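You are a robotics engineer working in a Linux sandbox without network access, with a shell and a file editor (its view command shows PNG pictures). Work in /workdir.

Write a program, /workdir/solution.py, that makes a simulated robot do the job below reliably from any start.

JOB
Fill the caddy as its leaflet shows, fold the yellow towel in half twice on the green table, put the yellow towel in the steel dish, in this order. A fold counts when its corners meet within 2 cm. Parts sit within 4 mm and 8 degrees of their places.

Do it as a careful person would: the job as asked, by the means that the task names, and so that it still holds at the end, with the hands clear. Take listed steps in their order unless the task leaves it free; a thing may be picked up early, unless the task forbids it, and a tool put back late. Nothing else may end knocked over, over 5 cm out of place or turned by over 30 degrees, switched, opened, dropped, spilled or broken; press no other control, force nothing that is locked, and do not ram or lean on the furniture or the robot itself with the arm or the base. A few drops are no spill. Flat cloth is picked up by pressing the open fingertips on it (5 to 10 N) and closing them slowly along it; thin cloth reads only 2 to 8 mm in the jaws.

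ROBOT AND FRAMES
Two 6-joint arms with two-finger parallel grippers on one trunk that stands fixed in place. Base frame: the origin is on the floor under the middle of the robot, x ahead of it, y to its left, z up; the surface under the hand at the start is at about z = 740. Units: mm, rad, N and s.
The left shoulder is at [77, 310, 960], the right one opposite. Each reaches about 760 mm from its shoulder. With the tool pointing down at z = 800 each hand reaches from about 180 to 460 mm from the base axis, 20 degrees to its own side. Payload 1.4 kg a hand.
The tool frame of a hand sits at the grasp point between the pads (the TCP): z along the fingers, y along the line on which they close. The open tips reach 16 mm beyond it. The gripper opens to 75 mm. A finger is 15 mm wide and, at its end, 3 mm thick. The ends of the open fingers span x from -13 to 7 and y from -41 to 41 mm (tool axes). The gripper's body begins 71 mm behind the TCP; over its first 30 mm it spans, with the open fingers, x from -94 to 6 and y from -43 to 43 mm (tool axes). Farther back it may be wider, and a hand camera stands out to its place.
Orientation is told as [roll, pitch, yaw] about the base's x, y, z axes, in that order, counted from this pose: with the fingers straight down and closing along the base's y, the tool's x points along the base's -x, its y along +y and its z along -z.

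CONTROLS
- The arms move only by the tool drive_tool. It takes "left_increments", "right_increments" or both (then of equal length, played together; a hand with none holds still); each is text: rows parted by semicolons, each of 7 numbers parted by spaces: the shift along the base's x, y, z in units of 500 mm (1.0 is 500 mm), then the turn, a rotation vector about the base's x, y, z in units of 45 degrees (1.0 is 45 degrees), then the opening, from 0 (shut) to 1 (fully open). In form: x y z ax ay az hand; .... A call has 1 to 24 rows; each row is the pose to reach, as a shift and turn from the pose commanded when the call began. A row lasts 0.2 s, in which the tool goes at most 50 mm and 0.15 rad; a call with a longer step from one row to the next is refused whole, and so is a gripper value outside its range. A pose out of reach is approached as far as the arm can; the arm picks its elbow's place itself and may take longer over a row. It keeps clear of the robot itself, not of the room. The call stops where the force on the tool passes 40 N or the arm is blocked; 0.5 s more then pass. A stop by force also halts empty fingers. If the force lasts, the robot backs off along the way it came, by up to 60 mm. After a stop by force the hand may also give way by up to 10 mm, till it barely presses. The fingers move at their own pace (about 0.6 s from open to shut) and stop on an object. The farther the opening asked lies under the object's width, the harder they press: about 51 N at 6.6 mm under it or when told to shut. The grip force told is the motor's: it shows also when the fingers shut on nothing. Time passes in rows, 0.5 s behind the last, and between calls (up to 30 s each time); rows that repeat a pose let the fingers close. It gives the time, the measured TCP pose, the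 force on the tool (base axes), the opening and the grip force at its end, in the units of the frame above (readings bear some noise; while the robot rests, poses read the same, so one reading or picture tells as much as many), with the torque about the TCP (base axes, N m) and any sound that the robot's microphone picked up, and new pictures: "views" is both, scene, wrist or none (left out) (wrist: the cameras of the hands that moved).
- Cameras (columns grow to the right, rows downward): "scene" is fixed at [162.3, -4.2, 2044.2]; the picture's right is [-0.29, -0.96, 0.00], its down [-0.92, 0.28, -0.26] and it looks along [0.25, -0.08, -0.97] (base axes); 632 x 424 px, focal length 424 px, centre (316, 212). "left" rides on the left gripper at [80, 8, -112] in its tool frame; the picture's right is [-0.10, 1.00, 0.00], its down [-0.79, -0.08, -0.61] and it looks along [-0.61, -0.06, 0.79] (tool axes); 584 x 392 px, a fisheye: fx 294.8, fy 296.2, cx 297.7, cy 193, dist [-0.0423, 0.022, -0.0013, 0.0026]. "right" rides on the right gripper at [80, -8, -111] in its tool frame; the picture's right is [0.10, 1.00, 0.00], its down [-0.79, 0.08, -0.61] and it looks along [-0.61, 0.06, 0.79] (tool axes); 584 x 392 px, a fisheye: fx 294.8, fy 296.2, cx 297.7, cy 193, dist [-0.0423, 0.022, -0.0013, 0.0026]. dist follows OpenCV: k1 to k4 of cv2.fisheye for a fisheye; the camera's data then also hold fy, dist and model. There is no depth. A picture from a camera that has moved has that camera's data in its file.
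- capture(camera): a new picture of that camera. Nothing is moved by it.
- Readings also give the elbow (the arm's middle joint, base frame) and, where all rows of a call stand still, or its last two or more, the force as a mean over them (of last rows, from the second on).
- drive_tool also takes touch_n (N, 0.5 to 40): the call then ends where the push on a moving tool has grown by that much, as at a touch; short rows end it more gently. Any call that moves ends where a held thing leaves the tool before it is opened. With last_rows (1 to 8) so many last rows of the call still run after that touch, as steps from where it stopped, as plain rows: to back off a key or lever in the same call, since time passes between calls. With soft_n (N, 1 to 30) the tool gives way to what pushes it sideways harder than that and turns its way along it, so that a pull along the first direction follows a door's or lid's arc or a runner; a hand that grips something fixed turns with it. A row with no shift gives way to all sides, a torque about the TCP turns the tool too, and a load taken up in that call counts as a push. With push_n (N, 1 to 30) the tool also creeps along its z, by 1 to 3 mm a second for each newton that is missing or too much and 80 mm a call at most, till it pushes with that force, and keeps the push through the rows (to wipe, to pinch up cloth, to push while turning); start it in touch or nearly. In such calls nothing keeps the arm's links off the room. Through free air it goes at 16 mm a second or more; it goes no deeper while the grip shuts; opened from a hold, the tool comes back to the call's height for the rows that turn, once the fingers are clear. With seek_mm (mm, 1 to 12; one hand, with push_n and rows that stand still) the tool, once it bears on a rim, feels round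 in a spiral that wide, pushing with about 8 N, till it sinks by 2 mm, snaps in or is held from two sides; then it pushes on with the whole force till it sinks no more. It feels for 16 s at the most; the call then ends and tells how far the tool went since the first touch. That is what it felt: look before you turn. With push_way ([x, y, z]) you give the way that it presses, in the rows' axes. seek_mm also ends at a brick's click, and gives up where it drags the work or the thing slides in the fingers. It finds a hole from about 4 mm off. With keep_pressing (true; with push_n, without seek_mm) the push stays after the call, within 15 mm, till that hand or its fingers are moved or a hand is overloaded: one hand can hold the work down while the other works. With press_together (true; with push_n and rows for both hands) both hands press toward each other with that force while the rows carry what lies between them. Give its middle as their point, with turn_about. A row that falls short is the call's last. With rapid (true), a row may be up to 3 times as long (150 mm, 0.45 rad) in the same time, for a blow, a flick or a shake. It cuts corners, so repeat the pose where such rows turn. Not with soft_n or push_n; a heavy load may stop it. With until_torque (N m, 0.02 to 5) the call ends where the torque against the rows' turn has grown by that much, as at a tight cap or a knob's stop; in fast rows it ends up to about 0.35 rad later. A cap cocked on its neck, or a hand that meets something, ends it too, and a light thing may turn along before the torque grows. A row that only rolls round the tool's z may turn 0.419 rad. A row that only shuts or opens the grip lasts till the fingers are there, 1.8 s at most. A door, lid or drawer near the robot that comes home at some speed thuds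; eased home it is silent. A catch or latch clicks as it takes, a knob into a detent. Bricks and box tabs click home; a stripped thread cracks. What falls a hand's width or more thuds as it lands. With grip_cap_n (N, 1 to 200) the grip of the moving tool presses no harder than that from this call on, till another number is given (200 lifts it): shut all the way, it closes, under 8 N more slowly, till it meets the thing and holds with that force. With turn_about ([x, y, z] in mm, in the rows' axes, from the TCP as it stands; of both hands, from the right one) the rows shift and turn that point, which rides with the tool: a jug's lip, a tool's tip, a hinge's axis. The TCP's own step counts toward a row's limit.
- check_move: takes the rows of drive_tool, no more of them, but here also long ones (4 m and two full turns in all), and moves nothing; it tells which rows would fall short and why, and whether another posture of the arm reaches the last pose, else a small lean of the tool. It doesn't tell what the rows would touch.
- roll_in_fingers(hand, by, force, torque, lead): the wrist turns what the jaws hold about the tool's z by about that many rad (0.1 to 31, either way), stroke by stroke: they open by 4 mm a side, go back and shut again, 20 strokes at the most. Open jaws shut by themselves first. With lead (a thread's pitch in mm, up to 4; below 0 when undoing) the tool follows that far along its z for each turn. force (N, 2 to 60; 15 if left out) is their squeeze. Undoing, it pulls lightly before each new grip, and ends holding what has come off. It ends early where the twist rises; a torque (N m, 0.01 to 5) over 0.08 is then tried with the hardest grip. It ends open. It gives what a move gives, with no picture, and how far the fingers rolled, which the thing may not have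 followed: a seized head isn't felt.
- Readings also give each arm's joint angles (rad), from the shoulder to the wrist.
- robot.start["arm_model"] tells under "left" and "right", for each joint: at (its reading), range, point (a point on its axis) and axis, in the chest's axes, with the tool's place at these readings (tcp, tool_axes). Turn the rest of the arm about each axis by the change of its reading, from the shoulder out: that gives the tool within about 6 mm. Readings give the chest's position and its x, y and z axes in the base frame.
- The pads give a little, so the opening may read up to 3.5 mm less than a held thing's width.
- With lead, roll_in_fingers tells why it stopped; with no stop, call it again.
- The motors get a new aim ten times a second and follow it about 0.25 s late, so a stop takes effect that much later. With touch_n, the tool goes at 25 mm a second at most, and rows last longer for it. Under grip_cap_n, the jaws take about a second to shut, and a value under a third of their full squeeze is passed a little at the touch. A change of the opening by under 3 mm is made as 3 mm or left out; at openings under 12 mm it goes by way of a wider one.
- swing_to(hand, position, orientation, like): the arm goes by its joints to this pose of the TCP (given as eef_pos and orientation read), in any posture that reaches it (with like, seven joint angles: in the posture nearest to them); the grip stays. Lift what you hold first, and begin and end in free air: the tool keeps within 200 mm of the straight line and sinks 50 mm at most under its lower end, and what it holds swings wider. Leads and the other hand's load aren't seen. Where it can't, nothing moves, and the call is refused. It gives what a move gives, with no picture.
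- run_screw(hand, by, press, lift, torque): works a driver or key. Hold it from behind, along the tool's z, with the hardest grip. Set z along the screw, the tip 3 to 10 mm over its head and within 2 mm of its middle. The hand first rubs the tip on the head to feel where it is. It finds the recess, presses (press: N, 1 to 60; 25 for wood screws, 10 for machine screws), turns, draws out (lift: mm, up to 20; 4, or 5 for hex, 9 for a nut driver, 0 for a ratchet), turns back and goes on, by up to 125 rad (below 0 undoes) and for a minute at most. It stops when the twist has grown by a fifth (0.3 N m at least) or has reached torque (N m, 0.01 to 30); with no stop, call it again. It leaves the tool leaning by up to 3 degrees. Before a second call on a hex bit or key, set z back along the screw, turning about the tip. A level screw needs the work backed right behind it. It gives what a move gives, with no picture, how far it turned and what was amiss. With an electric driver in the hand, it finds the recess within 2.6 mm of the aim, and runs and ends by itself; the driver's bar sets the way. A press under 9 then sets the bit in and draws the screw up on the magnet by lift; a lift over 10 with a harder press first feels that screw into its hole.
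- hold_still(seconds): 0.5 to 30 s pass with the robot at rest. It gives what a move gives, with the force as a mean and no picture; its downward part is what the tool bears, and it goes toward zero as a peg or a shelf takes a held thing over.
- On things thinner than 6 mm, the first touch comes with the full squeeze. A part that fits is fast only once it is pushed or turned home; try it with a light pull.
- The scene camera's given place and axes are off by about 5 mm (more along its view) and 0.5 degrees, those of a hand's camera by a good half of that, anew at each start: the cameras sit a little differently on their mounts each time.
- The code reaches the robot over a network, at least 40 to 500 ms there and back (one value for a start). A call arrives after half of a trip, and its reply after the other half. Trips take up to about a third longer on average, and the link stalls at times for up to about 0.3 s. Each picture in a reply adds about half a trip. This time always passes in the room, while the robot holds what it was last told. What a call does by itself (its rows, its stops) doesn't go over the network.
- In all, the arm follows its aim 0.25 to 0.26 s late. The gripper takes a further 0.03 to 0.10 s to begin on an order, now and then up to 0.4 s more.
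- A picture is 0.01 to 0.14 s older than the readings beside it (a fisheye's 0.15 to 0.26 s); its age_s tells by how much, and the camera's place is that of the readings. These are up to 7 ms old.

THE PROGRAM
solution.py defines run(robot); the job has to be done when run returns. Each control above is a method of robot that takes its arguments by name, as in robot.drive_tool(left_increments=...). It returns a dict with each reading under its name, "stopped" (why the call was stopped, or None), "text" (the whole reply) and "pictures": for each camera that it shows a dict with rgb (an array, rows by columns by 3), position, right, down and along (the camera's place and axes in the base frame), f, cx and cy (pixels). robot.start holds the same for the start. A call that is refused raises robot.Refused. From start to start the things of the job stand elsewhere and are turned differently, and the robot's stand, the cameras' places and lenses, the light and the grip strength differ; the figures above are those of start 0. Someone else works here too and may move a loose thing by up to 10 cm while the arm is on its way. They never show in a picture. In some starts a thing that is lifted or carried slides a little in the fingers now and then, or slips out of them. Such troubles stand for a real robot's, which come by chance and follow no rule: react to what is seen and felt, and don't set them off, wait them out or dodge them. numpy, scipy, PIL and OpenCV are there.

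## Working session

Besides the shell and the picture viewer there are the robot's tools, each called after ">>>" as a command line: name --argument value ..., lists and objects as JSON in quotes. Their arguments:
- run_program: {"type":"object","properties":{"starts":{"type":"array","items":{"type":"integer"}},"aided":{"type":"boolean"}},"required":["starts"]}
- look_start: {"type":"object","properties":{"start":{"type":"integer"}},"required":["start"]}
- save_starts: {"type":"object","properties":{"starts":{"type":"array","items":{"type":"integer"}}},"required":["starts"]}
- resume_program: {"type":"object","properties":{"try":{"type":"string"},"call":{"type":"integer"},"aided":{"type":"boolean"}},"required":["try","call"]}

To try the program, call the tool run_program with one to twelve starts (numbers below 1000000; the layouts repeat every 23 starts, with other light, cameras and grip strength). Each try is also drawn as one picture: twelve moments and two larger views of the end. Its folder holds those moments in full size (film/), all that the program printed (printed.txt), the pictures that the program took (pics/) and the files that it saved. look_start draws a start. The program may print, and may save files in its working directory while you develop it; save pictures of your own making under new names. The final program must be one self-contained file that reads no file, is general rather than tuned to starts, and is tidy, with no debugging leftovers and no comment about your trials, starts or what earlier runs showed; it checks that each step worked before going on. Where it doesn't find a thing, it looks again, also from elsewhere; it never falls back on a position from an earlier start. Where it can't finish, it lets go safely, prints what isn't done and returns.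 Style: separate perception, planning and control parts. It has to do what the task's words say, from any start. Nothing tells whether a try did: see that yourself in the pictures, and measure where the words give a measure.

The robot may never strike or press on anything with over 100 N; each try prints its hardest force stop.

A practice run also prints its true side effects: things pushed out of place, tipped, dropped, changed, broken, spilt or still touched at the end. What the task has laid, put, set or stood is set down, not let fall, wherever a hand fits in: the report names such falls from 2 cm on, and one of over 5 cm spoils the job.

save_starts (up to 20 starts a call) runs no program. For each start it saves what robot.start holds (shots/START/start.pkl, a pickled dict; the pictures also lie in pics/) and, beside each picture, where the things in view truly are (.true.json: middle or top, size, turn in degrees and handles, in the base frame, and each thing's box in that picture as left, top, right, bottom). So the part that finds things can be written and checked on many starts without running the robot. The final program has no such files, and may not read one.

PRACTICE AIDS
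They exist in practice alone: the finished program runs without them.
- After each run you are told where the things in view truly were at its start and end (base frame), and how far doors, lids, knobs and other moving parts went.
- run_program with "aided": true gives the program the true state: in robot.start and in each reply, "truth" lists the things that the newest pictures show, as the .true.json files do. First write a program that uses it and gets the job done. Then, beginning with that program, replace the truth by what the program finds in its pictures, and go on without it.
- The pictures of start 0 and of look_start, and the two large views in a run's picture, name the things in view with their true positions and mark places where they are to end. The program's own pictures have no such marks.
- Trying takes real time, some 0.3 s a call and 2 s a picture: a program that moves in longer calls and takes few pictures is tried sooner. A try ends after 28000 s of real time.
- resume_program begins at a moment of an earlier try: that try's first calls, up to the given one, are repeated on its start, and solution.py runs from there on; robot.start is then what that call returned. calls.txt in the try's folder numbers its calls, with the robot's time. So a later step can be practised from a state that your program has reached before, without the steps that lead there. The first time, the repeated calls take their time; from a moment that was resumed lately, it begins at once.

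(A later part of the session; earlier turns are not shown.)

```bash
cd /workdir && cat src/i_towel.py src/x2.py src/x1.py src/dev.py w/sol_019.py
```

```text
from h_caddy import *  # build: drop

# ======================================================================================
# Control: spreading and folding the towel
# ======================================================================================


class Hold:
    """Cloth in a hand: the opening that gathered it, and toward which finger (1 or -1 along y) its edge lies."""

    def __init__(self, opening, edge, pinch=None):
        self.opening, self.edge, self.pinch = opening, edge, pinch


class ClothHands:
    """The ways in which the hands take cloth and leave it."""

    def __init__(self, operator):
        self.operator, self.rig, self.scene, self.space = operator, operator.rig, operator.scene, operator.space
        self.planner = ClothPlanner(self.space)
        self.holds = {}

    def map_towel(self, middle, size=150.0, side="right", cell=2.0):
        """Look at the towel from above till all of its outline is well seen."""
        self.operator.park(other(side))
        towel = TowelMap(middle, 225.0 * cell, cell)
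        points = Grid(np.subtract(middle[:2], size), np.add(middle[:2], size), size).points(CLOTH_Z).reshape(-1, 3)
        for _ in range(4):
            towel.add(self.operator.view(side, points, (300.0, 360.0, 420.0), towel.eyes), self.scene.hidden("towel"))
            if not towel.area:
                raise Trouble("the towel is not where it was")
            points = towel.doubtful(0.12)[::3]
            if len(points) < 2:
                break
            points = points + 25.0 * line_of_sight(towel.middle, points)[0]
        self.scene.things["towel"] = Heap(towel)
        return towel

    def sight(self, side, point, reach=30.0):
        """The corner near the point as the hand's own camera shows it now, in the arm's terms; or None."""
        view = self.operator.look(side)
        patch = TowelMap(point, 130.0, 1.0)
        patch.add(view, self.scene.hidden("towel"))
        seen = patch.corner_near(point, reach)
        return seen and seen.placed(view.slack)

    def press(self, poses, force):
        """Bring the fingertips down to these poses from just above, and press them on the cloth."""
        rig = self.rig
        above = {side: pose.shifted(8.0 * UP) for side, pose in poses.items()}
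        rig.follow({side: [pose] for side, pose in above.items()}, step=25.0)
        rig.settle(above, 1.0, 2)
        rig.nudge({side: rig.arms[side].give(pose, -force * UP, pose.to_world(FINGER_TIP * UP)) - 8.0 * np.eye(6)[2]
                   for side, pose in poses.items()}, step=10.0, rest=2)

    def wipe(self, openings, still):
        """Bring the pressed fingers to these openings slowly; one (1 or -1 along y; 0 for neither) stays where it is."""
        arms = self.rig.arms
        changes = {side: opening - arms[side].width for side, opening in openings.items()}
        shares = np.linspace(0.0, 1.0, 2 + round(max(map(abs, changes.values())) / 7.0))[1:]
        shifts = {side: -still[side] * changes[side] / 2 * unit(at_height(self.rig.hand(side).R[:, 1], 0.0)) for side in openings}
        done = self.rig.drive({side: [arms[side].aim.shifted(share * shifts[side]) for share in shares] for side in openings},
                              {side: list(arms[side].width + shares * changes[side]) for side in openings})
        if not done:
            self.rig.grip(openings, 2)
        return shifts

    def gather(self, side, pose, opening, force=6.0, still=0.0, lift=15.0):
        """Gather the cloth under the open fingertips and lift it a little; gives the thickness that they hold."""
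        self.press({side: pose}, force)
        shift = self.wipe({side: 0.0}, {side: still})[side]
        self.rig.move(side, pose.shifted(shift + lift * UP), step=12.0)
        note('pinch', side, opening, force, 'tilt', tilt_of(pose) * 57, 'width', self.rig.arms[side].width)
        return self.rig.arms[side].width

    def take_corner(self, pinch):
        """Pinch the corner, with a wider opening each time that the fingers miss."""
        side = pinch.side
        for opening in (PINCH_OPENING, PINCH_OPENING + 10.0, PINCH_OPENING + 20.0):
            pose = self.planner.pinch_hand(pinch.anew(pinch.corner, opening))
            if pose is None:
                raise Trouble(f"the {side} hand cannot reach the towel's corner")
            self.operator.go(side, self.space.lifted(side, pose, pose.p[2] + SIGHT_HEIGHT), opening, ignore=("towel",))
            seen = self.sight(side, pinch.corner.point, 40.0)
            note('sight', side, seen and (seen.point - pinch.corner.point, seen.flaw))
            pinch = pinch.anew(seen or pinch.corner, opening)
            pose = self.planner.pinch_hand(pinch)
            if pose is None:
                raise Trouble(f"the {side} hand cannot reach the towel's corner")
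            if self.gather(side, pose, opening) > 1.0:
                self.holds[side] = Hold(opening, -np.sign(pose.R[:, 1] @ pinch.inward), pinch)
                return
            self.rig.grip({side: opening}, 2)
            self.operator.rise(side, 40.0)
        raise Trouble(f"the {side} hand does not get hold of the towel")

    def check_holds(self):
        if any(self.rig.arms[side].width < 1.0 for side in self.holds):
            raise Trouble("the towel has slipped out of the fingers")

    def leave(self, poses, force=2.5):
        """Set the held cloth down, and wipe what the fingers have gathered flat again toward its edge."""
        self.press(poses, force)
        holds = {side: self.holds.pop(side) for side in poses}
        shifts = self.wipe({side: min(hold.opening + 12.0, FULL_OPENING) for side, hold in holds.items()},
                           {side: -hold.edge for side, hold in holds.items()})
        self.rig.follow({side: [pose.shifted(shifts[side] + rise * UP) for rise in (10.0, 45.0)]
                         for side, pose in poses.items()}, step=15.0)

    def drag(self, drag):
        side = drag.pinch.side
        self.operator.park(other(side))
        self.take_corner(drag.pinch)
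        self.rig.move(side, *drag.way[:-1], drag.way[-1].shifted(12.0 * UP), step=28.0)
        self.check_holds()
        self.leave({side: drag.way[-1]}, 1.0)


class TowelWork(ClothHands):
    """Spreads the towel, folds it twice and lays it in the dish."""

    def free_hem(self, site):
        """Draw corners out of the heap till a short hem lies free where both hands reach it; gives their pinches."""
        for _ in range(12):
            towel = self.map_towel(self.scene.things["towel"].middle)
            hems = sorted(towel.hems(), key=lambda hem: hem.flaw + 2.0 * hem.along[1])
            self.log_map(towel, 'hems', [(hem.left.point[:2], hem.right.point[:2], round(hem.flaw, 1)) for hem in hems])
            pinches = next(filter(None, map(self.planner.hem_pinches, hems)), None)
            if pinches is not None:
                return pinches
            drags = itertools.chain((self.planner.align(hem, site) for hem in hems),
                                    map(self.planner.stretch, towel.corners()[:4]))
            drag = next(filter(None, drags), None)
            if drag is None:
                raise Trouble("no corner of the towel can be taken")
            note('drag', drag.pinch.side, drag.pinch.corner.point, drag.pinch.corner.flaw, drag.way[-1].p)
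            self.drag(drag)
        raise Trouble("no hem of the towel comes free")

    def hem_hands(self, line, ahead, height, lean=True):
        hands = self.planner.hem_hands(line, {side: self.holds[side].pinch.inset for side in SIDES}, ahead, height, lean)
        if hands is None:
            raise Trouble("the hands cannot carry the hem there")
        return hands

    def carry_hem(self, line, way, step=28.0, rest=1):
        """Carry the held hem through these places (ahead, height), counted from a line on the table."""
        stops = [self.hem_hands(line, *stop) for stop in way]
        if not self.rig.follow({side: [stop[side] for stop in stops] for side in SIDES}, step=step, rest=rest):
            note(self.rig.reply['text'][:300])
            raise Trouble("the hands were stopped with the towel")
        self.check_holds()

    def lower_corners(self, line, reach):
        """The square corners near this line's ends, each as its own hand sees it."""
        found = {}
        for side in SIDES:
            seen = self.sight(side, line.to_world((0.0, OUTWARD[side] * TOWEL_WIDTH / 2, 0.0)), reach)
            note('lower', side, seen and (seen.point, seen.flaw, seen.inward * 10))
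            if seen is not None and seen.flaw < 3.0 and seen.inward @ heading(-OUTWARD[side] * math.pi / 4) > 0.85:
                found[side] = seen.point
        return found

    def shake(self):
        beats = [(30.0, 0.0, 20.0), (-30.0, 0.0, -45.0)] * 4 + [(0.0, 0.0, 0.0)] * 6
        self.rig.drive({side: [self.rig.arms[side].aim.shifted(beat) for beat in beats] for side in SIDES}, rapid=True)

    def drape(self, site, drop):
        """Lay the hanging towel's lower half on the table and bring the held hem back; gives the lower corners."""
        self.carry_hem(site, [(-5.0, drop + 5.0), (45.0, drop - 25.0), (110.0, drop - 85.0), (235.0, drop - 215.0)], 25.0)
        self.log('apex')
        self.carry_hem(site, [(170.0, 120.0), (110.0, 95.0)], 22.0, 0)
        corners = {}
        for shift in (0.0, -40.0):
            self.carry_hem(site, [(75.0 + shift, 55.0)], 22.0)
            corners.update(self.lower_corners(site.shifted((shift + 10.0, 0.0, 0.0)), 65.0))
            if len(corners) == 2:
                break
        self.log('near', False)
        if len(corners) == 2 and abs(np.linalg.norm(corners["left"] - corners["right"]) - TOWEL_WIDTH) < 10.0:
            return corners
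        return None

    def first_fold(self, site, left, right, step):
        """Hang the towel by a hem, lay its lower half on the table and bring the hem back over the lower corners."""
        self.operator.park("right")
        self.take_corner(left)
        self.rig.move("left", self.rig.hand("left").shifted(step), step=15.0)
        self.take_corner(right)
        self.check_holds()
        depth = np.mean([self.holds[side].pinch.depth for side in SIDES])
        drop = TOWEL_LENGTH - depth
        self.carry_hem(site, [(50.0, 110.0)], rest=0)
        for attempt in range(3):
            self.carry_hem(site, [(20.0, 250.0), (-10.0, drop + 25.0)], 35.0, 3)
            if attempt:
                self.shake()
            self.log('hang')
            corners = self.drape(site, drop)
            if corners is not None:
                break
        else:
            self.carry_hem(site, [(120.0, 250.0), (230.0, drop + 20.0), (230.0, 250.0), (60.0, 30.0)])
            self.leave(self.hem_hands(site, 45.0, 0.0, False), 1.0)
            return False
        self.carry_hem(line_between(corners), [(depth + 12.0, 35.0)], 15.0)
        corners.update(self.lower_corners(line_between(corners), 15.0))
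        self.leave(self.hem_hands(line_between(corners), depth - 3.0, 2.0, False))
        self.log('left')
        return True


def line_between(corners):
    """The frame between the "left" and the "right" corner whose y axis runs from right to left."""
    return Pose((corners["left"] + corners["right"]) / 2, rot_z(bearing(corners["left"] - corners["right"]) - math.pi / 2))
"""dev-only: towel experiments"""
from i_towel import *
from x1 import ticket,save,resume,tow
import dev,pickle,os
def top(op,M,tag):
    c=np.array(op.rig.robot.truth['yellow towel']['own_corners']); n=op.rig.robot.n
    im=np.nan_to_num(M.rgb).clip(0,255).astype(np.uint8)[::-1,::-1,::-1].copy(); px=lambda q:(int(M.grid.shape[1]-1-M.grid.cells(q)[1]),int(M.grid.shape[0]-1-M.grid.cells(q)[0]))
    for i,q in enumerate(c): cv2.circle(im,px(q),1,(0,0,255),-1); cv2.putText(im,str(i),(px(q)[0]+(-12,4,4,-12)[i],px(q)[1]+(12,-3,12,-3)[i]),0,.35,(0,0,255),1)
    for q in M.corners()[:5]: cv2.putText(im,'%.1f'%q.flaw,(px(q.point-30*q.inward)[0]-10,px(q.point-30*q.inward)[1]+4),0,.4,(255,255,255),1)
    o=px(M.middle); o=np.clip(o,150,M.grid.shape[0]-150); cv2.imwrite(f'top_{n:03d}_{tag}.png',im[o[1]-150:o[1]+150,o[0]-150:o[0]+150]); pickle.dump((M.grid,M.rgb,M.quality,M.bare,c),open(f'map_{n:03d}.pkl','wb'))
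class Dev(TowelWork):
    def log(s,tag,shoot=True):
        if shoot:
            for k in SIDES: s.rig.picture(k)
        c=tow(s.operator,tag); note('   hands',*[s.rig.hand(k).to_world(19*UP) for k in SIDES],'e10',c[1]-c[0],'e23',c[2]-c[3]); return c
    def log_map(s,M,tag,*more):
        c=tow(s.operator,tag); top(s.operator,M,tag); note('  ',*more,'maxgap',distance.pdist(c[:,:2]).max().round(),'e10',c[1]-c[0],'e23',c[2]-c[3],'e03',c[0]-c[3])
        if tag!='hems': print(tag,*more[1:],'e10',(c[1]-c[0]).round(),'e23',(c[2]-c[3]).round(),'max',distance.pdist(c[:,:2]).max().round(),'call',s.rig.robot.n)
    def rect(s,tag,size=110):
        s.operator.park('left'); mid=at_height(s.rig.robot.truth['yellow towel']['centre'],743); M=s.map_towel(mid,size,cell=1.5)
        (cx,cy),(a,b),ang=cv2.minAreaRect(M.outline[:,:2].astype(np.float32)); ang=math.radians(ang)
        while ang>math.pi/4: ang-=math.pi/2; a,b=b,a
        while ang<-math.pi/4: ang+=math.pi/2; a,b=b,a
        F=Pose((cx,cy,CLOTH_Z),rot_z(ang)); s.log_map(M,tag,F.p,round(a),round(b),round(ang*57)); return F,a,b
    def grab(s,p,yaw,opening,force,still=0,tilt=0):
        P=s.planner.hand_at('right',p,yaw,tilt,45.); s.operator.go('right',P.shifted(70*UP),opening,ignore=('towel',)); v=s.operator.look('right'); P=v.slack@P
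        w=s.gather('right',P,opening,force,still); s.holds['right']=Hold(opening,-still); return P,w,v.slack
    def watch(s,p):
        P=s.planner.hand_at('left',at_height(p,880),-math.pi/2+.3,lean=True)
        if P is None: return
        try: s.operator.go('left',Pose(P.p,hand_axes(-math.pi/2+.3,.75)),75.)
        except Trouble as e: note('nowatch',e)
    def shot(s,tag): s.rig.picture('left'); s.rig.picture('right'); c=tow(s.operator,tag); note('   tips',s.rig.hand('right').to_world(19*UP),s.rig.arms['right'].width)
    def slip_off(s,lower,opening):
        """open with the lower finger still"""
        a=s.rig.arms['right']; y=s.rig.hand('right').R[:,1]; sh=np.linspace(0,1,6)[1:]; d=opening-a.width
        s.rig.drive({'right':[a.aim.shifted(-lower*k*d/2*y) for k in sh]},{'right':list(a.width+sh*d)})
    def fold2(s,V,F,a,b):
        rig=s.rig; yaw=bearing(F.R[:,0]); m=-a/2+(85 if V!=4 else 95); s.watch(F.to_world((0,b/2+200,0)))
        W=lambda y,h:F.to_world((m,y,h)); H=lambda y,h,lean=0,tilt=0:tip_pose(W(y,h),hand_axes(yaw,tilt,lean))
        def R(y,h): return s.planner.hand_at('right',W(y,h),yaw,lean=True)
        if V==1:
            op=52; dep=op+6; y0=b/2-dep; P,w,sl=s.grab(W(y0+op/2,2),yaw,op,11,-1); F=sl@F; y1=-b/2+dep; t=tilt_of(P)
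            rig.move('right',H(y0-10,35,.1,t),H(y0-45,70,.3,t),H(-15,80,.55,t),step=18); s.shot('mid')
            rig.move('right',H(y1+25,55,.8,t),H(y1,22,.85,t),step=15); s.shot('low'); s.slip_off(-1,70); s.shot('open')
            h=rig.hand('right'); rig.move('right',h.shifted(-45*F.R[:,1]+3*UP),h.shifted(-80*F.R[:,1]+20*UP),h.shifted(-85*F.R[:,1]+70*UP),step=12)
        if V==3:
            op=56; dep=op+6; y0=-b/2+dep; P,w,sl=s.grab(W(y0-op/2,2),yaw,op,11,1); F=sl@F; drop=278-dep
            rig.move('right',R(y0+30,100),R(y0+10,200),R(-b/2-10,drop+35),step=25,rest=3); s.shot('hang'); y=-b/2
            rig.move('right',R(y-5,drop+5),R(y+35,drop-20),R(y+90,drop-65),R(y+175,drop-135),step=18); s.shot('apex')
            rig.move('right',R(y+120,75),R(y+dep+15,45),step=15); s.shot('low'); c=np.array(rig.robot.truth['yellow towel']['own_corners']); e=min(F.to_local(c),key=lambda q:q[2]); note('lower',e,m)
            m=e[0]+85; s.leave({'right':s.planner.hand_at('right',W(e[1]+dep-4,10),yaw,0,45.)},6)
        if V==4:
            op=60; P,w,sl=s.grab(W(0,2),yaw,op,12); F=sl@F; t=tilt_of(P)
            rig.move('right',H(0,80,0,t),H(0,135,0,t),step=15,rest=3); s.shot('hang')
            rig.move('right',H(10,130,.45,t),H(-15,95,.7,t),H(-60,55,.85,t),H(-105,24,.85,t),step=14); s.shot('low'); s.slip_off(-1,45); s.shot('open')
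            h=rig.hand('right'); rig.move('right',h.shifted(-45*F.R[:,1]+3*UP),h.shifted(-60*F.R[:,1]+60*UP),step=12)
        s.holds={}; s.shot('done')
    def carry(s,force,F,a,b):
        rig=s.rig; yaw=bearing(F.R[:,0]); s.watch(F.to_world((0,b/2+230,0)))
        P,w,sl=s.grab(F.to_world((-10,0,10)),yaw,75,force); rig.move('right',s.planner.hand_at('right',F.to_world((-10,0,130)),yaw,lean=True),step=15,rest=3); s.shot('lift')
        d=s.scene.things['dish'].pose.p-(10,0,0); rig.move('right',s.planner.hand_at('right',at_height(d,873),0,lean=True),step=25,rest=2)
        rig.move('right',s.planner.hand_at('right',at_height(d,790),0,0,45.),step=15); s.leave({'right':s.planner.hand_at('right',at_height(d,758),0,0,45.)},8); s.rect('dish',80)
def main(robot,V,force):
    robot=dev.Recorder(robot); op=Operator(robot); op.survey(); work=CaddyWork(op); note('lost',op.scene.lost,'V',V,force)
    ok=work.fill(); print('filled',ok,robot.n,'V',V,force)
    if not ok: return
    T=Dev(op); site,y=T.planner.site(); home=op.calibration.caddy.p[1]
    if y>home: print('slid',work.slide_to(y))
    save(op,'caddy')
    try:
        for k in range(2):
            if T.first_fold(site,*T.free_hem(site)): break
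        else: return print('no fold')
        F=T.rect('f1'); save(op,'f1',F); T.fold2(V,*F); F=T.rect('f2',80); save(op,'f2',F); T.carry(force,*F)
    except Trouble as e: print('TROUBLE',e,robot.n); note('TROUBLE',e)
"""dev-only: aided experiment helpers (2)"""
from h_caddy import *
import dev, pickle, time, os, types
np.set_printoptions(precision=1,suppress=True,linewidth=170)
def ticket(path='/workdir/w/ticket'):
    k=0
    while True:
        try: os.close(os.open(f'{path}_{k}',os.O_CREAT|os.O_EXCL)); return k
        except FileExistsError: k+=1
def fresh(robot,run,call):
    """an Operator for a resumed try without a pickled state"""
    L=dev.load(f'/workdir/runs/{run}/log.pkl'); robot=dev.Recorder(robot); robot.n=call
    op=Operator(types.SimpleNamespace(start=L[0][3])); rig=op.rig; rig.robot=robot
    for n,name,kw,r in L[1:call+1]:
        if name!='drive_tool': continue
        rig.take(r)
        for s in SIDES:
            if f'{s}_increments' in kw:
                row=np.array(kw[f'{s}_increments'].split(';')[-1].split(),float); a=rig.arms[s]
                a.aim=a.read if (r['stopped'] or 'out of reach' in r['text']) else a.aim.nudged(np.r_[row[:3]*500,row[3:6]*math.pi/4]); a.opening=row[6]*75
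    for l in L[:call+1]:
        for t in l[3].get('truth',[]) or []: robot.truth[t['name']]=dict(t,call=l[0])
    return op
def save(op,tag,*more):
    r=op.rig.robot; op.rig.robot=None; pickle.dump((op,r.n,r.truth,*more),open(f'state_{tag}.pkl','wb')); op.rig.robot=r; note('saved',tag)
def resume(robot,path):
    op,n,truth,*more=pickle.load(open(path,'rb')); r=op.rig.robot=dev.Recorder(robot); r.truth.update({**truth,**r.truth}); r.n=n; return (op,*more)
def tow(op,tag=''):
    r=op.rig.robot; t=r.truth['yellow towel']; c=np.array(t['own_corners'])
    note(tag,'corners',c.astype(int).tolist(),'open',t['lies_open'],'top',t['top_z'],'' if t['call']==r.n else 'OLD',{k:v for k,v in t.items() if k not in('name','centre','corners','top_z','own_corners','lies_open','box','call')} or ''); return c
def reach(op,side,p,yaw=None,tilt=0.0,rise=0,lean=False):
    az=op.space.kinematics[side].azimuth(p); yaw=az if yaw is None else yaw
    for t in np.arange(tilt,1.3,0.05):
        R=rot(-t*heading(az+math.pi/2))@hand_axes(yaw) if lean else hand_axes(yaw,t*np.sign(math.cos(yaw-az)))
        P=tip_pose(p,R)
        if op.space.reaches(side,P) and op.space.reaches(side,P.shifted((0,0,rise))): return P
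def pinch(op,poses,opening=40,force=6,rows=6,lift=25,shot=()):
    rig=op.rig
    for k,P in poses.items(): op.go(k,P.shifted((0,0,45)),opening,ignore=('towel',))
    rig.follow({k:[P.shifted((0,0,8))] for k,P in poses.items()},step=25); rig.settle({k:P.shifted((0,0,8)) for k,P in poses.items()},1.0,2)
    up={k:rig.arms[k].aim for k in poses}; f0={k:rig.arms[k].force for k in poses}
    rig.nudge({k:np.array([0,0,-8,0,0,0])+rig.arms[k].give(P,-force*UP,P.to_world((0,0,16))) for k,P in poses.items()},step=10,rest=2)
    for k,P in poses.items(): note(k,'press dev',P.twist_to(rig.hand(k))[:3],'f',rig.arms[k].force-f0[k],'tilt',round(math.degrees(math.acos(min(1,-P.R[2,2])))))
    for k in shot: rig.picture(k)
    if not rig.grip({k:0 for k in poses},rows): note('cut',rig.reply['stopped'][:70]); rig.grip({k:0 for k in poses},2)
    rig.drive({k:straight(rig.arms[k].aim,up[k].shifted((0,0,lift-8)),12,.1)+[up[k].shifted((0,0,lift-8))] for k in poses})
    for k in poses: note(k,'width',rig.arms[k].width)
    for k in shot: rig.picture(k)
    return {k:rig.arms[k].width>1.0 for k in poses}
def release(op,sides,opening=40,lift=60):
    op.rig.grip({k:opening for k in sides},3); op.rig.follow({k:[op.space.lifted(k,op.rig.hand(k),op.rig.hand(k).p[2]+lift)] for k in sides},step=25)
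"""Development-only helpers (recording)."""
import pickle, cv2, numpy as np, time
class Recorder:
    def __init__(self, robot):
        self._r = robot; self.Refused = robot.Refused; self.start = robot.start; self.n = 0
        self.f = open('log.pkl', 'wb'); self._save('start', {}, robot.start); self.last = robot.start; self.truth = {}
        self._truth(robot.start); REC[0] = self
    def _truth(self, r):
        t = r.get('truth')
        if t:
            for th in (t['things'] if isinstance(t, dict) else t):
                self.truth[th['name']] = dict(th, call=self.n)
    def _save(self, name, kw, r):
        r = dict(r); r['pictures'] = {c: dict(p, rgb=cv2.imencode('.png', p['rgb'])[1]) for c, p in r.get('pictures', {}).items()}
        pickle.dump((self.n, name, kw, r), self.f); self.f.flush()
    def __getattr__(self, name):
        fn = getattr(self._r, name)
        def call(**kw):
            self.n += 1
            r = fn(**kw); self._save(name, kw, r); self._truth(r); self.last = r
            return r
        return call
def load(path, decode=True):
    out = []
    with open(path, 'rb') as f:
        while True:
            try: n, name, kw, r = pickle.load(f)
            except (EOFError, pickle.UnpicklingError): break
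            if decode:
                for p in r['pictures'].values(): p['rgb'] = cv2.imdecode(p['rgb'], 1)
            out.append((n, name, kw, r))
    return out
REC=[None]
def note(*a):
    np.set_printoptions(precision=1,suppress=True,linewidth=170)
    with open('dbg.txt','a') as f: print(REC[0].n if REC[0] else '',*[round(float(x),2) if isinstance(x,(float,np.floating)) else x for x in a],file=f)
import sys; sys.path.insert(0,'/workdir/src')
from x2 import *
def run(robot):
    k=ticket(); main(robot,(1,3,4)[k%3],(15,22,28,22)[k//3%4])
```

```bash
cd /workdir && cat src/h_caddy.py
```

```text
from g_moves import *  # build: drop

# ======================================================================================
# Control: filling the caddy
# ======================================================================================
HOVER = 12.0


def rocked(hand, pivot, heights, angles):
    """Poses that lift the hand by these heights while it rocks round a point by these angles.

    The rocking keeps every joint sliding, so that friction does not hold the hand off its line.
    """
    about = Pose(pivot, np.eye(3))
    return [Pose(pivot + height * UP, rot(angle * heading(1.3 * k))) @ about.inverse() @ hand
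            for k, (height, angle) in enumerate(zip(heights, angles))]


class CaddyWork:
    """Puts the parts into the caddy one by one, watching each from the pick to its seat."""

    def __init__(self, operator):
        self.operator, self.rig, self.scene, self.space = operator, operator.rig, operator.scene, operator.space
        self.planner = TransferPlanner(self.space)

    def foot(self, side):
        return (self.rig.hand(side) @ self.operator.loads[side].grip).p

    def holds(self, side, name):
        return abs(self.rig.arms[side].width - grip_width(name) + 2.0) < (9.0 if name == "brush" else 5.0)

    def locate(self, name, surveys):
        """Look for a part that is not where it was: round its last place first, then all over the table."""
        scene, last = self.scene, self.scene.things.get(name)
        if last is not None:
            points = last.pose.p + Grid((-90.0, -90.0), (90.0, 90.0), 90.0).points(0.0).reshape(-1, 3)
            views = []
            for side in sorted(SIDES, key=lambda side: np.linalg.norm(self.rig.kinematics[side].base - last.pose.p)):
                try:
                    self.operator.park(other(side))
                    views.append(self.operator.view(side, points, (260.0, 330.0)))
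                except Trouble:
                    continue
                if scene.find_part(name, views, scene.free_feet(views, last.pose.p, 170.0)):
                    return
        for _ in range(surveys):
            self.operator.survey()
            if name not in scene.lost:
                return

    def pick(self, side, name, stop):
        rig, scene, planned = self.rig, self.scene, self.scene.things[name]
        self.operator.park(other(side))
        self.operator.go(side, stop.above, stop.opening)
        view = self.operator.look(side)
        part, share = fit_part([view], scene.things[name], on_level(4.0, 1.0, 0.005), scene.hidden(name, "towel"))
        note('sight', name, share, part.pose.p, planned.pose.p, view.shows_caddy)
        if share < 0.4:
            scene.lost.add(name)
            raise Trouble(f"the {name} is not where it was")
        scene.things[name] = part
        above, goal = (view.slack @ pose.shifted(part.pose.p - planned.pose.p) for pose in (stop.above, stop.pose))
        if np.linalg.norm(part.pose.p - planned.pose.p) > 8.0 or scene.lost or self.space.clearance(
                side, view.slack.inverse() @ goal, stop.opening, ignore=(name, "towel", "bowl", "arm")) < 0.5:
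            raise Trouble(f"things have been moved near the {name}")
        if np.linalg.norm((above.p - rig.hand(side).p)[:2]) > 3.0:
            rig.move(side, above)
        steps = straight(above, goal, 14.0)
        rig.play(side, steps[:-1] + rocked(goal, goal.p, np.linspace(4.0, 0.0, 7), np.linspace(0.03, 0.0, 7)))
        miss = goal.twist_to(rig.hand(side))[:3]
        if np.linalg.norm(miss) > 5.0:
            scene.lost.add(name)
            raise Trouble(f"the fingers have not got round the {name}")
        rig.drive({}, {side: [grip_width(name) + 3.0, grip_width(name) - 3.0, 0.0, 0.0]})
        note('gripped', name, rig.arms[side].width, miss)
        if not self.holds(side, name):
            rig.grip({side: stop.opening}, 2)
            scene.lost.add(name)
            raise Trouble(f"the fingers have missed the {name}")
        grip = rig.hand(side).inverse() @ view.slack @ scene.things.pop(name).pose
        self.operator.loads[side] = Load(name, grip.shifted((0.0, -grip.to_world(GRIPS[name][1] * UP)[1], 0.0)))
        self.measure_grip(side, self.operator.look(side), 0.3)

    def measure_grip(self, side, view, slide=0.6):
        """Measure how the part sits in the fingers, in which it may have slid."""
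        load = self.operator.loads[side]
        part = load.solid(view.tool)
        lever = np.eye(6)
        lever[:3, 3:] = -skew(part.pose.p - view.tool.to_world((0.0, 0.0, 8.0)))
        axes = np.kron(np.eye(2), np.column_stack([np.cross(view.tool.R[:, 1], UP), view.tool.R[:, 1], UP]))
        fits = []
        for scale, handicap in ((1.0, 0.0), (3.0, 0.06), (8.0, 0.1)):
            spread = np.diag(np.square([1.2 * scale, 0.8, slide * scale, 0.008, 0.018 * scale, 1e-4]))
            fitted, share = fit_part([view], part, lever @ axes @ spread @ axes.T @ lever.T, hidden_by([]),
                                     (3.0 * scale, 1.5 * scale + 2.0, 3.0, 2.0))
            note('  grip', scale, share, axes.T @ part.pose.twist_to(fitted.pose) * [1, 1, 1, 57, 57, 57], view.shows_caddy)
            fits.append((share - handicap, fitted))
            if share > 0.8 and scale == 1.0:
                break
        share, fitted = max(fits, key=lambda fit: fit[0])
        if share > 0.3:
            load.grip = view.tool.inverse() @ fitted.pose

    def upright(self, side, foot):
        """The hand's pose, turned as it is now, that holds its part upright with the foot at this point."""
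        grip = self.operator.loads[side].grip
        part = self.rig.hand(side) @ grip
        return Pose(foot, rot(np.cross(part.R[:, 2], UP)) @ part.R) @ grip.inverse()

    def check_load(self, side):
        """Make sure that the part is still in the fingers."""
        load = self.operator.loads[side]
        if not self.holds(side, load.name):
            self.scene.things[load.name] = Solid.standing(load.shape, self.foot(side))
            self.scene.lost.add(load.name)
            self.operator.loads[side] = None
            raise Trouble(f"the {load.name} has slipped out of the fingers")

    def enter(self, side, name, mouth, depth, offset):
        """Lower the part by sight through the mouth of its seat and `depth` farther; tells whether it went in."""
        rig = self.rig
        view = self.operator.look(side, expect_caddy=True)
        self.check_load(side)
        self.measure_grip(side, view)
        middle = view.slack.to_world(at_height(self.scene.seat(name).p, mouth)) + offset
        note('hover', name, self.foot(side) - middle, view.shows_caddy)
        if view.shows_caddy is False:
            self.scene.lost.add("caddy")
        if view.shows_caddy is False or np.linalg.norm((self.foot(side) - middle)[:2]) > 14.0:
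            raise Trouble(f"the {name} is not over its seat")
        goal = self.upright(side, middle)
        heights = [HOVER - 2.0, 7.0, *np.linspace(5.0, -3.0, 14), -4.5, -6.0, -min(depth, 7.0) - 1.0]
        rig.play(side, rocked(goal, middle, heights, [0.02, *np.linspace(0.045, 0.0, 16), 0.0, 0.0]))
        self.scene.calibration.loosen_caddy(1.0)
        sunk = middle[2] - self.foot(side)[2]
        note('enter', name, self.foot(side) - middle, rig.arms[side].force)
        if depth > 7.0 and sunk > 3.0:
            heights = np.linspace(-8.0, -depth - (name != "soap"), 4 + int(depth / 8))
            rig.play(side, rocked(goal, middle, [*heights, heights[-1]], np.linspace(0.02, 0.0, len(heights) + 1)))
            sunk = middle[2] - self.foot(side)[2]
            note('down', name, self.foot(side) - middle, rig.arms[side].force)
        if sunk > depth - (2.5 if depth < 7.0 else 5.0):
            return True
        rig.play(side, rocked(goal, middle, np.linspace(-sunk, HOVER, 7), np.linspace(0.02, 0.0, 7)))
        return False

    def release(self, side, stop, place):
        """Open the fingers with the arm at ease, go up, and see that the part is at its place."""
        rig, scene, name = self.rig, self.scene, self.operator.loads[side].name
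        hand = rig.hand(side)
        rig.play(side, [hand] * 3, [stop.opening])
        if stop.shortfall:
            # The soap has left the fingers; narrowed, they cannot take the bowl along from within.
            rig.grip({side: stop.opening - 12.0}, 2)
        self.operator.loads[side] = None
        scene.things[name] = Solid(SHAPES[name], place)
        above = hand.shifted(stop.above.p - stop.pose.p)
        rig.play(side, straight(hand, above, 12.0) + [above])
        return self.operator.look(side)

    def check_seat(self, name, view):
        """Whether the view shows the part in its seat; if not, the scene takes it as loose."""
        scene, seated = self.scene, Solid(SHAPES[name], self.scene.seat(name))
        if name == "soap" and scene.shows_soap_in_bowl(view):
            return True
        hidden = scene.hidden(name, "towel", *(("bowl",) if name == "lid" else ()))
        tight = fit_part([view], seated, on_level(1.0, 1.0, 0.02), hidden, (4.0, 2.5, 2.0))
        loose = fit_part([view], seated, on_level(5.0, 8.0, 0.1), hidden, (16.0, 8.0, 4.0, 2.5, 2.0))
        part, share = loose if loose[1] > tight[1] + 0.15 else tight
        middles = [solid.pose.to_world(solid.shape.height / 2 * UP) for solid in (part, seated)]
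        note('seated', name, tight[1], loose[1], middles[0] - middles[1], tilt_of(part.pose) * 57, view.shows_caddy)
        if share > 0.35 and np.linalg.norm(middles[0] - middles[1]) < 3.5 and tilt_of(part.pose) < 0.1:
            return True
        del scene.seated[name]
        scene.things[name] = part
        if share <= 0.35:
            scene.lost.add(name)
        return False

    def put(self, side, name):
        scene, load = self.scene, self.operator.loads[side]
        stop = self.planner.place(side, name, load.grip)
        if stop is None:
            self.set_down(side, name)
            raise Trouble(f"the {name} has to be taken anew")
        seat = scene.seat(name).p[2] + stop.shortfall
        mouth = CADDY_TOP if SEATS[name][0] == name else scene.seat("bowl").p[2] + SHAPES["bowl"].height
        lift = 25.0 if self.foot(side)[2] < CADDY_TOP + 5.0 else 0.0
        note('place', name, stop.shortfall, stop.opening, stop.merit)
        try:
            self.operator.go(side, stop.pose.shifted((mouth + HOVER - seat) * UP), lift=lift)
        finally:
            self.check_load(side)
        offsets = [np.zeros(3)] * 2 + [1.8 * heading(k * math.pi / 2) for k in (0, 2, 1, 3)]
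        if not any(self.enter(side, name, mouth, mouth - seat, offset) for offset in offsets):
            self.set_down(side, name)
            raise Trouble(f"the {name} does not go into its seat")
        scene.seated[name] = seat_in_caddy(name)
        if not self.check_seat(name, self.release(side, stop, scene.seat(name))):
            raise Trouble(f"the {name} does not sit in its seat")

    def set_down(self, side, name):
        """Stand the part on a free spot of the table."""
        load = self.operator.loads[side]
        stop = self.planner.set_down(side, name, load.grip)
        if stop is None:
            raise Trouble(f"there is no place for the {name}")
        self.operator.go(side, stop.pose.shifted(HOVER * UP), lift=20.0 if self.foot(side)[2] < CADDY_TOP else 0.0)
        self.check_load(side)
        view = self.operator.look(side)
        self.measure_grip(side, view)
        spot = view.slack.to_world((stop.pose @ load.grip).p)
        spot[2] = view.slack.to_world(at_height(spot, TABLE_Z))[2]
        goal = self.upright(side, spot)
        self.rig.play(side, rocked(goal, spot, np.linspace(HOVER - 3.0, -2.0, 8), np.linspace(0.02, 0.0, 8)))
        self.release(side, stop, Pose(at_height(self.foot(side), TABLE_Z), np.eye(3)))

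    def pull_caddy(self, side, hand, shift):
        """Take the empty caddy by the wall at its end and slide it along the table."""
        rig, calibration = self.rig, self.scene.calibration
        planned = calibration.caddy
        self.operator.park(other(side))
        self.operator.go(side, hand.shifted(30.0 * UP), 42.0)
        view = self.operator.look(side, expect_caddy=True)
        hand = view.slack @ calibration.caddy @ planned.inverse() @ hand
        if np.linalg.norm((hand.p - rig.hand(side).p)[:2]) > 12.0:
            raise Trouble("the caddy has been moved")
        rig.play(side, rocked(hand, hand.p, np.linspace(26.0, 0.0, 9), np.linspace(0.03, 0.0, 9)))
        rig.grip({side: 0.0}, 4)
        start = rig.hand(side).p
        note('pull', shift, rig.arms[side].width, hand.twist_to(rig.hand(side))[:3])
        if 14.0 < rig.arms[side].width < 27.0:
            rig.move(side, hand.shifted(shift + 1.5 * UP), step=6.0, rest=2)
            calibration.state[calibration.CADDY][:2] += (rig.hand(side).p - start)[:2]
        calibration.loosen_caddy(6.0)
        rig.play(side, [rig.hand(side)] * 3, [42.0])
        self.operator.rise(side, 50.0)
        self.operator.look(side, expect_caddy=True)
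        note('pulled', calibration.state[calibration.CADDY])

    def make_room(self):
        """Slide the caddy out from under the robot's plate, if its holes lie too near that."""
        for _ in range(3):
            pull = self.planner.caddy_pull()
            if pull is None:
                return
            try:
                self.pull_caddy(*pull)
            except Trouble as trouble:
                print(f"Trying again: {trouble}.")

    def push_caddy(self, side, first, last):
        """Slide the filled caddy along the table with the open fingers, and find it at its new place."""
        rig, calibration = self.rig, self.scene.calibration
        planned = calibration.caddy
        self.operator.park(other(side))
        self.operator.go(side, first.shifted(50.0 * UP), FULL_OPENING, ignore=("towel",))
        view = self.operator.look(side, expect_caddy=True)
        note('push', side, first.p, last.p, view.shows_caddy, calibration.caddy.p - planned.p)
        if np.linalg.norm(calibration.caddy.p - planned.p) > 8.0:
            raise Trouble("the caddy has been moved")
        rig.move(side, first, step=15.0)
        way = unit(last.p - first.p)
        rig.move(side, first.shifted(16.0 * way), step=6.0, rest=0)
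        rig.move(side, last, step=11.0)
        rig.settle({side: last}, 4.0, 2)
        hand = rig.hand(side)
        moved = hand @ first.shifted(12.0 * way).inverse() @ planned
        calibration.state[calibration.CADDY] = (*moved.p[:2], bearing(moved.R[:, 0]))
        calibration.loosen_caddy(8.0)
        self.scene.follow_caddy()
        back = hand.shifted(-14.0 * way)
        rig.move(side, back, back.shifted(50.0 * UP), step=12.0)
        self.scene.lost.add("caddy")
        self.find_lost()
        note('pushed', moved.p, calibration.state[calibration.CADDY])

    def slide_to(self, y):
        """Slide the filled caddy sideways till its middle is at this y; tells whether it got there."""
        for _ in range(5):
            if abs(self.scene.calibration.caddy.p[1] - y) < 15.0:
                return True
            push = self.planner.caddy_push(y)
            if push is None:
                break
            try:
                self.push_caddy(*push)
            except Trouble as trouble:
                print(f"Trying again: {trouble}.")
        return False

    def find_lost(self, wanted=None):
        """Look for the things that have gone from their places, and for the wanted part hardest."""
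        if "caddy" in self.scene.lost:
            self.scene.lost.discard("caddy")
            side = next((side for side in SIDES if self.operator.loads[side]), "left")
            points = self.scene.calibration.caddy.to_world([(x, y, 0.0) for x in (-130, 0, 130) for y in (-80, 80)])
            self.operator.park(other(side))
            self.operator.view(side, points, (300.0, 350.0), expect_caddy=True)
        if any(self.operator.loads.values()):
            return
        if wanted is not None and wanted not in self.scene.things:
            self.scene.lost.add(wanted)
        for name in sorted(self.scene.lost):
            if name in self.scene.lost:
                self.locate(name, 2 if name == wanted else 1)
        missing, self.scene.lost = self.scene.lost, set()
        if wanted in missing:
            raise Trouble(f"the {wanted} cannot be found")

    def install(self, name):
        """Bring the part into its seat; tells whether that worked."""
        failed = []
        for _ in range(7):
            side = next((side for side in SIDES if self.operator.loads[side]), None)
            try:
                self.find_lost(name)
                if side is None:
                    transfer = self.planner.transfer(name, failed)
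                    if transfer is None:
                        self.scene.lost.add(name)
                        raise Trouble(f"no hand can take the {name}")
                    side = transfer.side
                    note('==', name, side, round(math.degrees(math.acos(-transfer.pick.pose.R[2, 2]))), self.rig.reply['t'])
                    self.pick(side, name, transfer.pick)
                self.put(side, name)
                return True
            except Trouble as trouble:
                note('TROUBLE', trouble)
                print(f"Trying again: {trouble}.")
                if side is not None:
                    failed.append(side)
                    self.operator.rise(side, 40.0)
        return False

    def fill(self):
        self.make_room()
        return all(self.install(name) for name in SEATS)
```

```bash
cd /workdir && cat src/d_scene.py src/e_space.py
```

```text
from d_towel import *  # build: drop

# ======================================================================================
# Perception: the scene as a whole
# ======================================================================================
# The plate that carries the arms reaches out over the table.
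PLATE = Block.box(Pose((0.0, 0.0, 841.0), np.eye(3)), (168.0, 500.0, 16.0))
HOLE_DEPTH = 17.0
# Where each part belongs, in the leaflet's order: its hole, and its foot's height above that hole's floor.
SEATS = {"bowl": ("bowl", 0.0), "soap": ("bowl", 4.0), "lid": ("bowl", 36.0), "wax": ("wax", 0.0),
         "oil": ("oil", 0.0), "talc": ("talc", 0.0), "flask": ("flask", 0.0), "brush": ("brush", 0.0)}


def seat_in_caddy(name):
    hole, rise = SEATS[name]
    return Pose((*CADDY_HOLES[hole][:2], rise - HOLE_DEPTH), np.eye(3))


class Scene:
    """Where the things are, kept up to date from the views."""

    def __init__(self, calibration):
        self.calibration = calibration
        self.things = {}
        self.seated = {}
        self.lost = set()

    @property
    def empty_holes(self):
        return [name for name in CADDY_HOLES if name not in self.seated]

    def seat(self, name):
        return self.calibration.caddy @ seat_in_caddy(name)

    def hidden(self, *but, held=()):
        return hidden_by([thing for name, thing in self.things.items() if name not in but] + [PLATE, *held])

    def follow_caddy(self):
        caddy = self.calibration.caddy
        half_height = (CADDY_TOP - TABLE_Z) / 2
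        self.things["caddy"] = Block.box(caddy.shifted(-half_height * UP), (*CADDY_HALF, half_height))
        for name, place in self.seated.items():
            self.things[name] = Solid(SHAPES[name], caddy @ place)

    def align(self, view, held=()):
        """Place the view exactly, by the caddy and the table's edges. Tells whether the caddy was where it is thought to be."""
        found = self.calibration.absorb(view, self.empty_holes, self.hidden("caddy", held=held))
        if self.calibration.has_caddy:
            self.follow_caddy()
        return found

    def find_caddy(self, views, held=()):
        """Search the views for the caddy (near its last place, if it had one), and confirm it by its edges."""
        calibration = self.calibration
        known, last = calibration.has_caddy, calibration.state[calibration.CADDY].copy()
        grid = Grid(last[:2] - 250.0, last[:2] + 250.0, 3.0) if known else Grid((50.0, -750.0), (800.0, 750.0), 4.0)
        yaws = last[2] + np.arange(-0.9, 0.91, 0.075) if known else np.arange(0.0, 2 * math.pi, 0.1)
        for view in views:
            score, place = search_caddy(view, grid, yaws, self.empty_holes)
            if score > 0.3:
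                calibration.set_caddy(place)
                self.follow_caddy()
                if self.align(view, held):
                    return True
        calibration.set_caddy(last)
        calibration.has_caddy = known
        self.follow_caddy()
        return False

    def free_feet(self, views, middle=None, reach=None):
        """Places on the table that the views show as not bare and that no large thing takes up."""
        points = table_grid(self.calibration, 5.0).points(TABLE_Z).reshape(-1, 3)
        keep = top_view(views, points, "table") < 0.62
        keep &= np.any([np.isfinite(view.colours(points)[:, 0]) for view in views], axis=0)
        for name in {"caddy", "dish", "leaflet"} & set(self.things):
            keep &= self.things[name].distance(points + 5.0 * UP) > 3.0
        return points[keep if middle is None else keep & (np.linalg.norm(points - middle, axis=1) < reach)]

    def find_part(self, name, views, feet):
        """Search these places for a loose part; tells whether it was found."""
        for _ in range(3):
            score, foot = search_part(views, SHAPES[name], feet) if len(feet) else (0.0, None)
            if score < 0.3:
                break
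            near = sorted(views, key=lambda view: -part_evidence(view, SHAPES[name], foot[None])[1][0])[:3]
            part, share = fit_part(near, Solid.standing(SHAPES[name], foot), on_level(4.0), self.hidden(name, "towel"))
            if share > 0.45:
                self.things[name] = part
                self.lost.discard(name)
                return True
            feet = feet[np.linalg.norm(feet - foot, axis=1) > 15.0]
        self.lost.add(name)
        return False

    def take_in(self, views, in_hand=()):
        """Find everything anew in views of the whole table."""
        self.things = {}
        for view in views:
            self.calibration.place(view)
        if not self.find_caddy(views):
            self.things = {}
            return
        for view in views:
            self.align(view)
        if not self.calibration.has_table:
            self.calibration.set_table(search_table(views))
            for view in views + views:
                self.align(view)
        for name, search in (("dish", search_dish), ("leaflet", search_leaflet)):
            thing = search(views, self.calibration)
            self.things.update({name: thing} if thing else {})
        feet = self.free_feet(views)
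        for name in SEATS:
            if name not in self.seated and name not in in_hand:
                self.find_part(name, views, feet)
        towel = TowelMap(self.calibration.table.p, TABLE_HALF[1], 4.0)
        for view in views:
            towel.add(view)
        if towel.area:
            self.things["towel"] = Heap(towel)

    def check_parts(self, view, held=()):
        """See whether the loose parts that the view should show are still there, and follow those that are not."""
        for name in [name for name in SEATS if name in self.things and name not in self.seated]:
            part = self.things[name]
            axis = part.pose.to_world(np.outer((0.1, 0.5, 0.9), part.shape.height * UP))
            agreement, weight = part_evidence(view, part.shape, part.pose.p[None])
            if weight[0] < 0.45 or self.hidden(name, held=held)(view.camera.pose.p, axis).any():
                continue
            fitted, share = fit_part([view], part, on_level(3.0), self.hidden(name, held=held))
            if share > 0.45:
                self.things[name] = fitted
            elif agreement[0] < 0.25:
                self.find_part(name, [view], self.free_feet([view], part.pose.p, 130.0))

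    def shows_soap_in_bowl(self, view):
        """Whether the bowl stands in its hole and is pink where the seated soap has its top."""
        seat = self.seat("soap")
        top = seat.to_world(Curve.circle((0.0, 0.0, SHAPES["soap"].height), 10.0, 24).points)
        pink = likeness(view.colours(top), COLOUR_NAMES.index("pink"))
        bowl = fit_part([view], self.things["bowl"], on_level(1.0, 1.0, 0.02), hidden_by([PLATE]), (4.0, 2.5, 2.0))
        note('soap', np.sum(pink > 0.1), np.isfinite(pink).sum(), np.nanmedian(pink), bowl[1])
        return np.sum(pink > 0.05) >= max(8, 0.7 * np.isfinite(pink).sum()) and bowl[1] > 0.3
from d_scene import *  # build: drop

# ======================================================================================
# Planning: free space, routes and viewpoints
# ======================================================================================
FULL_OPENING = 75.0
TIP_REACH = 19.0
ROW_STEP, ROW_TURN = 45.0, 0.13


def other(side):
    return SIDES[1 - SIDES.index(side)]


def straight(start, end, step=ROW_STEP, turn=ROW_TURN):
    """Poses along a straight line, at most `step` mm and `turn` rad apart."""
    twist = start.twist_to(end)
    count = max(1, math.ceil(max(np.linalg.norm(twist[:3]) / step, np.linalg.norm(twist[3:]) / turn) - 1e-6))
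    return [start.nudged(twist * (k + 1) / count) for k in range(count)]


@functools.lru_cache(maxsize=None)
def hand_balls(side, opening):
    """The hand as balls (x, y, z, radius) in its tool frame."""
    balls = []
    for sign in (1.0, -1.0):
        for z in (TIP_REACH - 2, 8.0, 0.0, -8.0, -16.0, -24.0, -32.0, -42.0, -54.0):
            thick, far = finger_thickness(z), finger_far_edge(z)
            for share in np.linspace(0.0, 1.0, 2 + int((6.0 - far) / 12)):
                x = 5.0 + share * (far - 4.0)
                balls.append((x, sign * (opening / 2 + 1.0 + thick * (1.0 - 0.6 * share) - 2.0), z, 2.0))
                balls.append((x, sign * (opening / 2 + 2.0), z, 2.0))
    balls += [(x, y, -72.0, 13.0) for x in np.linspace(-88, -5, 6) for y in np.linspace(-38, 38, 6)]
    balls += [(-44.0, 0.0, z, 33.0) for z in (-105.0, -135.0, -165.0)]
    across = 8.0 if side == "left" else -8.0
    balls += [(x, across, -122.0, 7.0) for x in np.linspace(-5, 65, 6)] + [(88.0, across, -121.0, 22.0)]
    return np.array(balls)


def tip_pose(point, axes):
    """The hand with these axes whose fingertips reach down to `point`."""
    tips = axes @ np.array([0.0, 0.0, TIP_REACH])
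    lowest = tips[2] - 6.5 * abs(axes[2, 0])
    return Pose(np.asarray(point, float) - (tips[0], tips[1], lowest), axes)


class Space:
    """What the arms must keep clear of, and ways for them that do."""

    def __init__(self, scene):
        self.scene, self.calibration = scene, scene.calibration
        self.kinematics = {side: errors.kinematics for side, errors in self.calibration.errors.items()}
        post = Shape((0, 0), (68, 0, "black"), (68, 300, "black"), (0, 300, "black"))
        self.body = [PLATE, Block.box(Pose((-60.0, 0.0, 1300.0), np.eye(3)), (60.0, 60.0, 600.0))]
        self.body += [Solid.standing(post, self.kinematics[side].base) for side in SIDES]
        self.arms = {}

    def reaches(self, side, pose, least=0.04):
        kinematics = self.kinematics[side]
        margin = kinematics.margin(pose)
        if margin < least - 0.1 or margin > least + 0.25:
            return margin > least
        return kinematics.margin(self.calibration.reading_for(side, pose)) > least

    def balls(self, side, pose, opening, load=None):
        """The hand, what it holds (balls in the tool frame), the wrist and the forearm as balls."""
        hand = hand_balls(side, round(opening))
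        hand = hand if load is None else np.vstack([hand, load])
        kinematics = self.kinematics[side]
        joints = kinematics.chain(kinematics.inverse(pose)[0])[1]
        links = [joints[3] + share * (joints[2] - joints[3]) for share in np.linspace(0.0, 0.8, 5)]
        links += [joints[4], (joints[3] + joints[4]) / 2]
        return np.vstack([np.column_stack([pose.to_world(hand[:, :3]), hand[:, 3]]),
                          np.column_stack([links, np.full(len(links), 38.0)])])

    def note_arm(self, side, pose, opening):
        self.arms[side] = self.balls(side, pose, opening)

    @staticmethod
    def gap(first, second):
        """The least distance between two sets of balls."""
        return float(np.min(distance.cdist(first[:, :3], second[:, :3]) - first[:, 3:] - second[:, 3]))

    def clearance(self, side, pose, opening, load=None, ignore=()):
        """The least distance from the arm to the things, the robot's body and (unless ignored) the other arm."""
        balls = self.balls(side, pose, opening, load)
        gaps = [min(thing.gap(balls) for thing in self.body)]
        if gaps[0] < 35.0:
            as_read = self.balls(side, self.calibration.reading_for(side, pose), opening)
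            gaps.append(min(thing.gap(as_read) for thing in self.body) - 6.0)
        gaps += [thing.gap(balls) for name, thing in self.scene.things.items() if name not in ignore]
        bulky = balls[balls[:, 3] > 5.0]
        gaps.append(np.min(bulky[:, 2] - bulky[:, 3]) - TABLE_Z)
        if other(side) in self.arms and "arm" not in ignore:
            gaps.append(self.gap(balls, self.arms[other(side)]) - 10.0)
        return float(min(gaps))

    def lifted(self, side, pose, z):
        """The pose at another height, drawn back toward the shoulder as far as reach demands."""
        back = -heading(self.kinematics[side].azimuth(pose.p))
        for retreat in np.arange(0.0, 200.0, 12.0):
            trial = Pose(at_height(pose.p + retreat * back, z), pose.R)
            if self.reaches(side, trial):
                return trial
        return None

    def sweep(self, side, start, end):
        """Poses on the way that the joints take from one pose to another, with the height kept even."""
        kinematics = self.kinematics[side]
        first, last = kinematics.inverse(start)[0], kinematics.inverse(end)[0]
        count = max(len(straight(start, end)), math.ceil(np.abs(last - first)[0] * 550 / ROW_STEP),
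                    math.ceil(np.abs(last - first)[3:].max() / ROW_TURN * 0.8))
        poses = []
        for share in np.arange(1, count) / count:
            pose = kinematics.forward(first + share * (last - first))
            level = Pose(at_height(pose.p, start.p[2] + share * (end.p[2] - start.p[2])), pose.R)
            poses.append(level if kinematics.margin(level) > 0.12 else pose)
        return poses + [end]

    def route(self, side, start, goal, opening, load=None, ignore=(), margin=18.0):
        """True poses that lead from start to goal, as low as the things between them allow; None if none do."""
        ends = [self.clearance(side, pose, opening, load, ignore) for pose in (start, goal)]
        best = (-np.inf, None)
        low, high = sorted((start.p[2], goal.p[2]))
        for z in [None] + [z for z in np.arange(low + 30.0, max(high, 1000.0) + 31.0, 35.0)]:
            first, last = (pose if z is None or pose.p[2] >= z else self.lifted(side, pose, z)
                           for pose in (start, goal))
            if first is None or last is None:
                continue
            way = (straight(start, first) if first is not start else []) + self.sweep(side, first, last)
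            way += straight(last, goal) if last is not goal else []
            slack = np.inf
            for before, after in zip([start] + way, way):
                for pose in (before.toward(after, 0.5), after):
                    need = min(margin, *(end - 1.0 + 0.15 * np.linalg.norm((pose.p - place.p)[:2])
                                         for end, place in zip(ends, (start, goal))))
                    slack = min(slack, self.clearance(side, pose, opening, load, ignore) - need)
                if slack < best[0]:
                    break
            if slack > best[0] and all(self.reaches(side, pose, 0.0) for pose in way):
                best = (slack, way)
            if best[0] >= 0.0:
                break
        return best[1] if best[0] > -0.5 * margin else None

    def viewpoint(self, side, points, heights, near=None, avoid=(), turns=(0.0, 0.5, -0.5, 1.1, -1.1, 1.6, -1.6)):
        """The hand pose whose camera shows most of the points, seen steeply; None if there is none."""
        mount, kinematics = self.calibration.mounts[side], self.kinematics[side]
        middle = points.mean(axis=0)
        azimuth = kinematics.azimuth(middle)
        trials = []
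        for turn, tilt, height, aim in itertools.product(turns, (-0.15, 0.0, 0.2, 0.4, 0.6, 0.8), heights,
                                                         (0.15, 0.3, 0.45)):
            axes = rot_z(azimuth) @ rot((0.0, -tilt, 0.0)) @ rot_z(turn) @ FINGERS_DOWN
            sight = axes @ np.array([-math.sin(aim), 0.0, math.cos(aim)])
            eye = middle + sight * height / sight[2]
            pose = Pose(eye - axes @ mount.p, axes)
            if sight[2] > -0.4 or kinematics.margin(pose) < 0.0:
                continue
            local = (points - eye) @ axes
            ahead, across = np.arctan2(-local[:, 0], local[:, 2]), np.arctan2(local[:, 1], local[:, 2])
            shown = (ahead > 0.05) & (ahead < 0.52) & (np.abs(across) < 0.8)
            steep = (eye - points)[:, 2] / np.linalg.norm(eye - points, axis=1)
            score = np.mean(shown * steep) - 0.02 * abs(turn) - 0.05 * abs(aim - 0.3)
            score -= 0.0 if near is None else 1e-4 * np.linalg.norm(pose.p - near.p)
            score -= sum(0.5 for seen in avoid if np.linalg.norm(seen - eye) < 70.0)
            trials.append((score, pose))
        for score, pose in sorted(trials, key=lambda trial: -trial[0]):
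            if self.reaches(side, pose) and self.clearance(side, pose, FULL_OPENING) > 25.0:
                return pose
        return None
```

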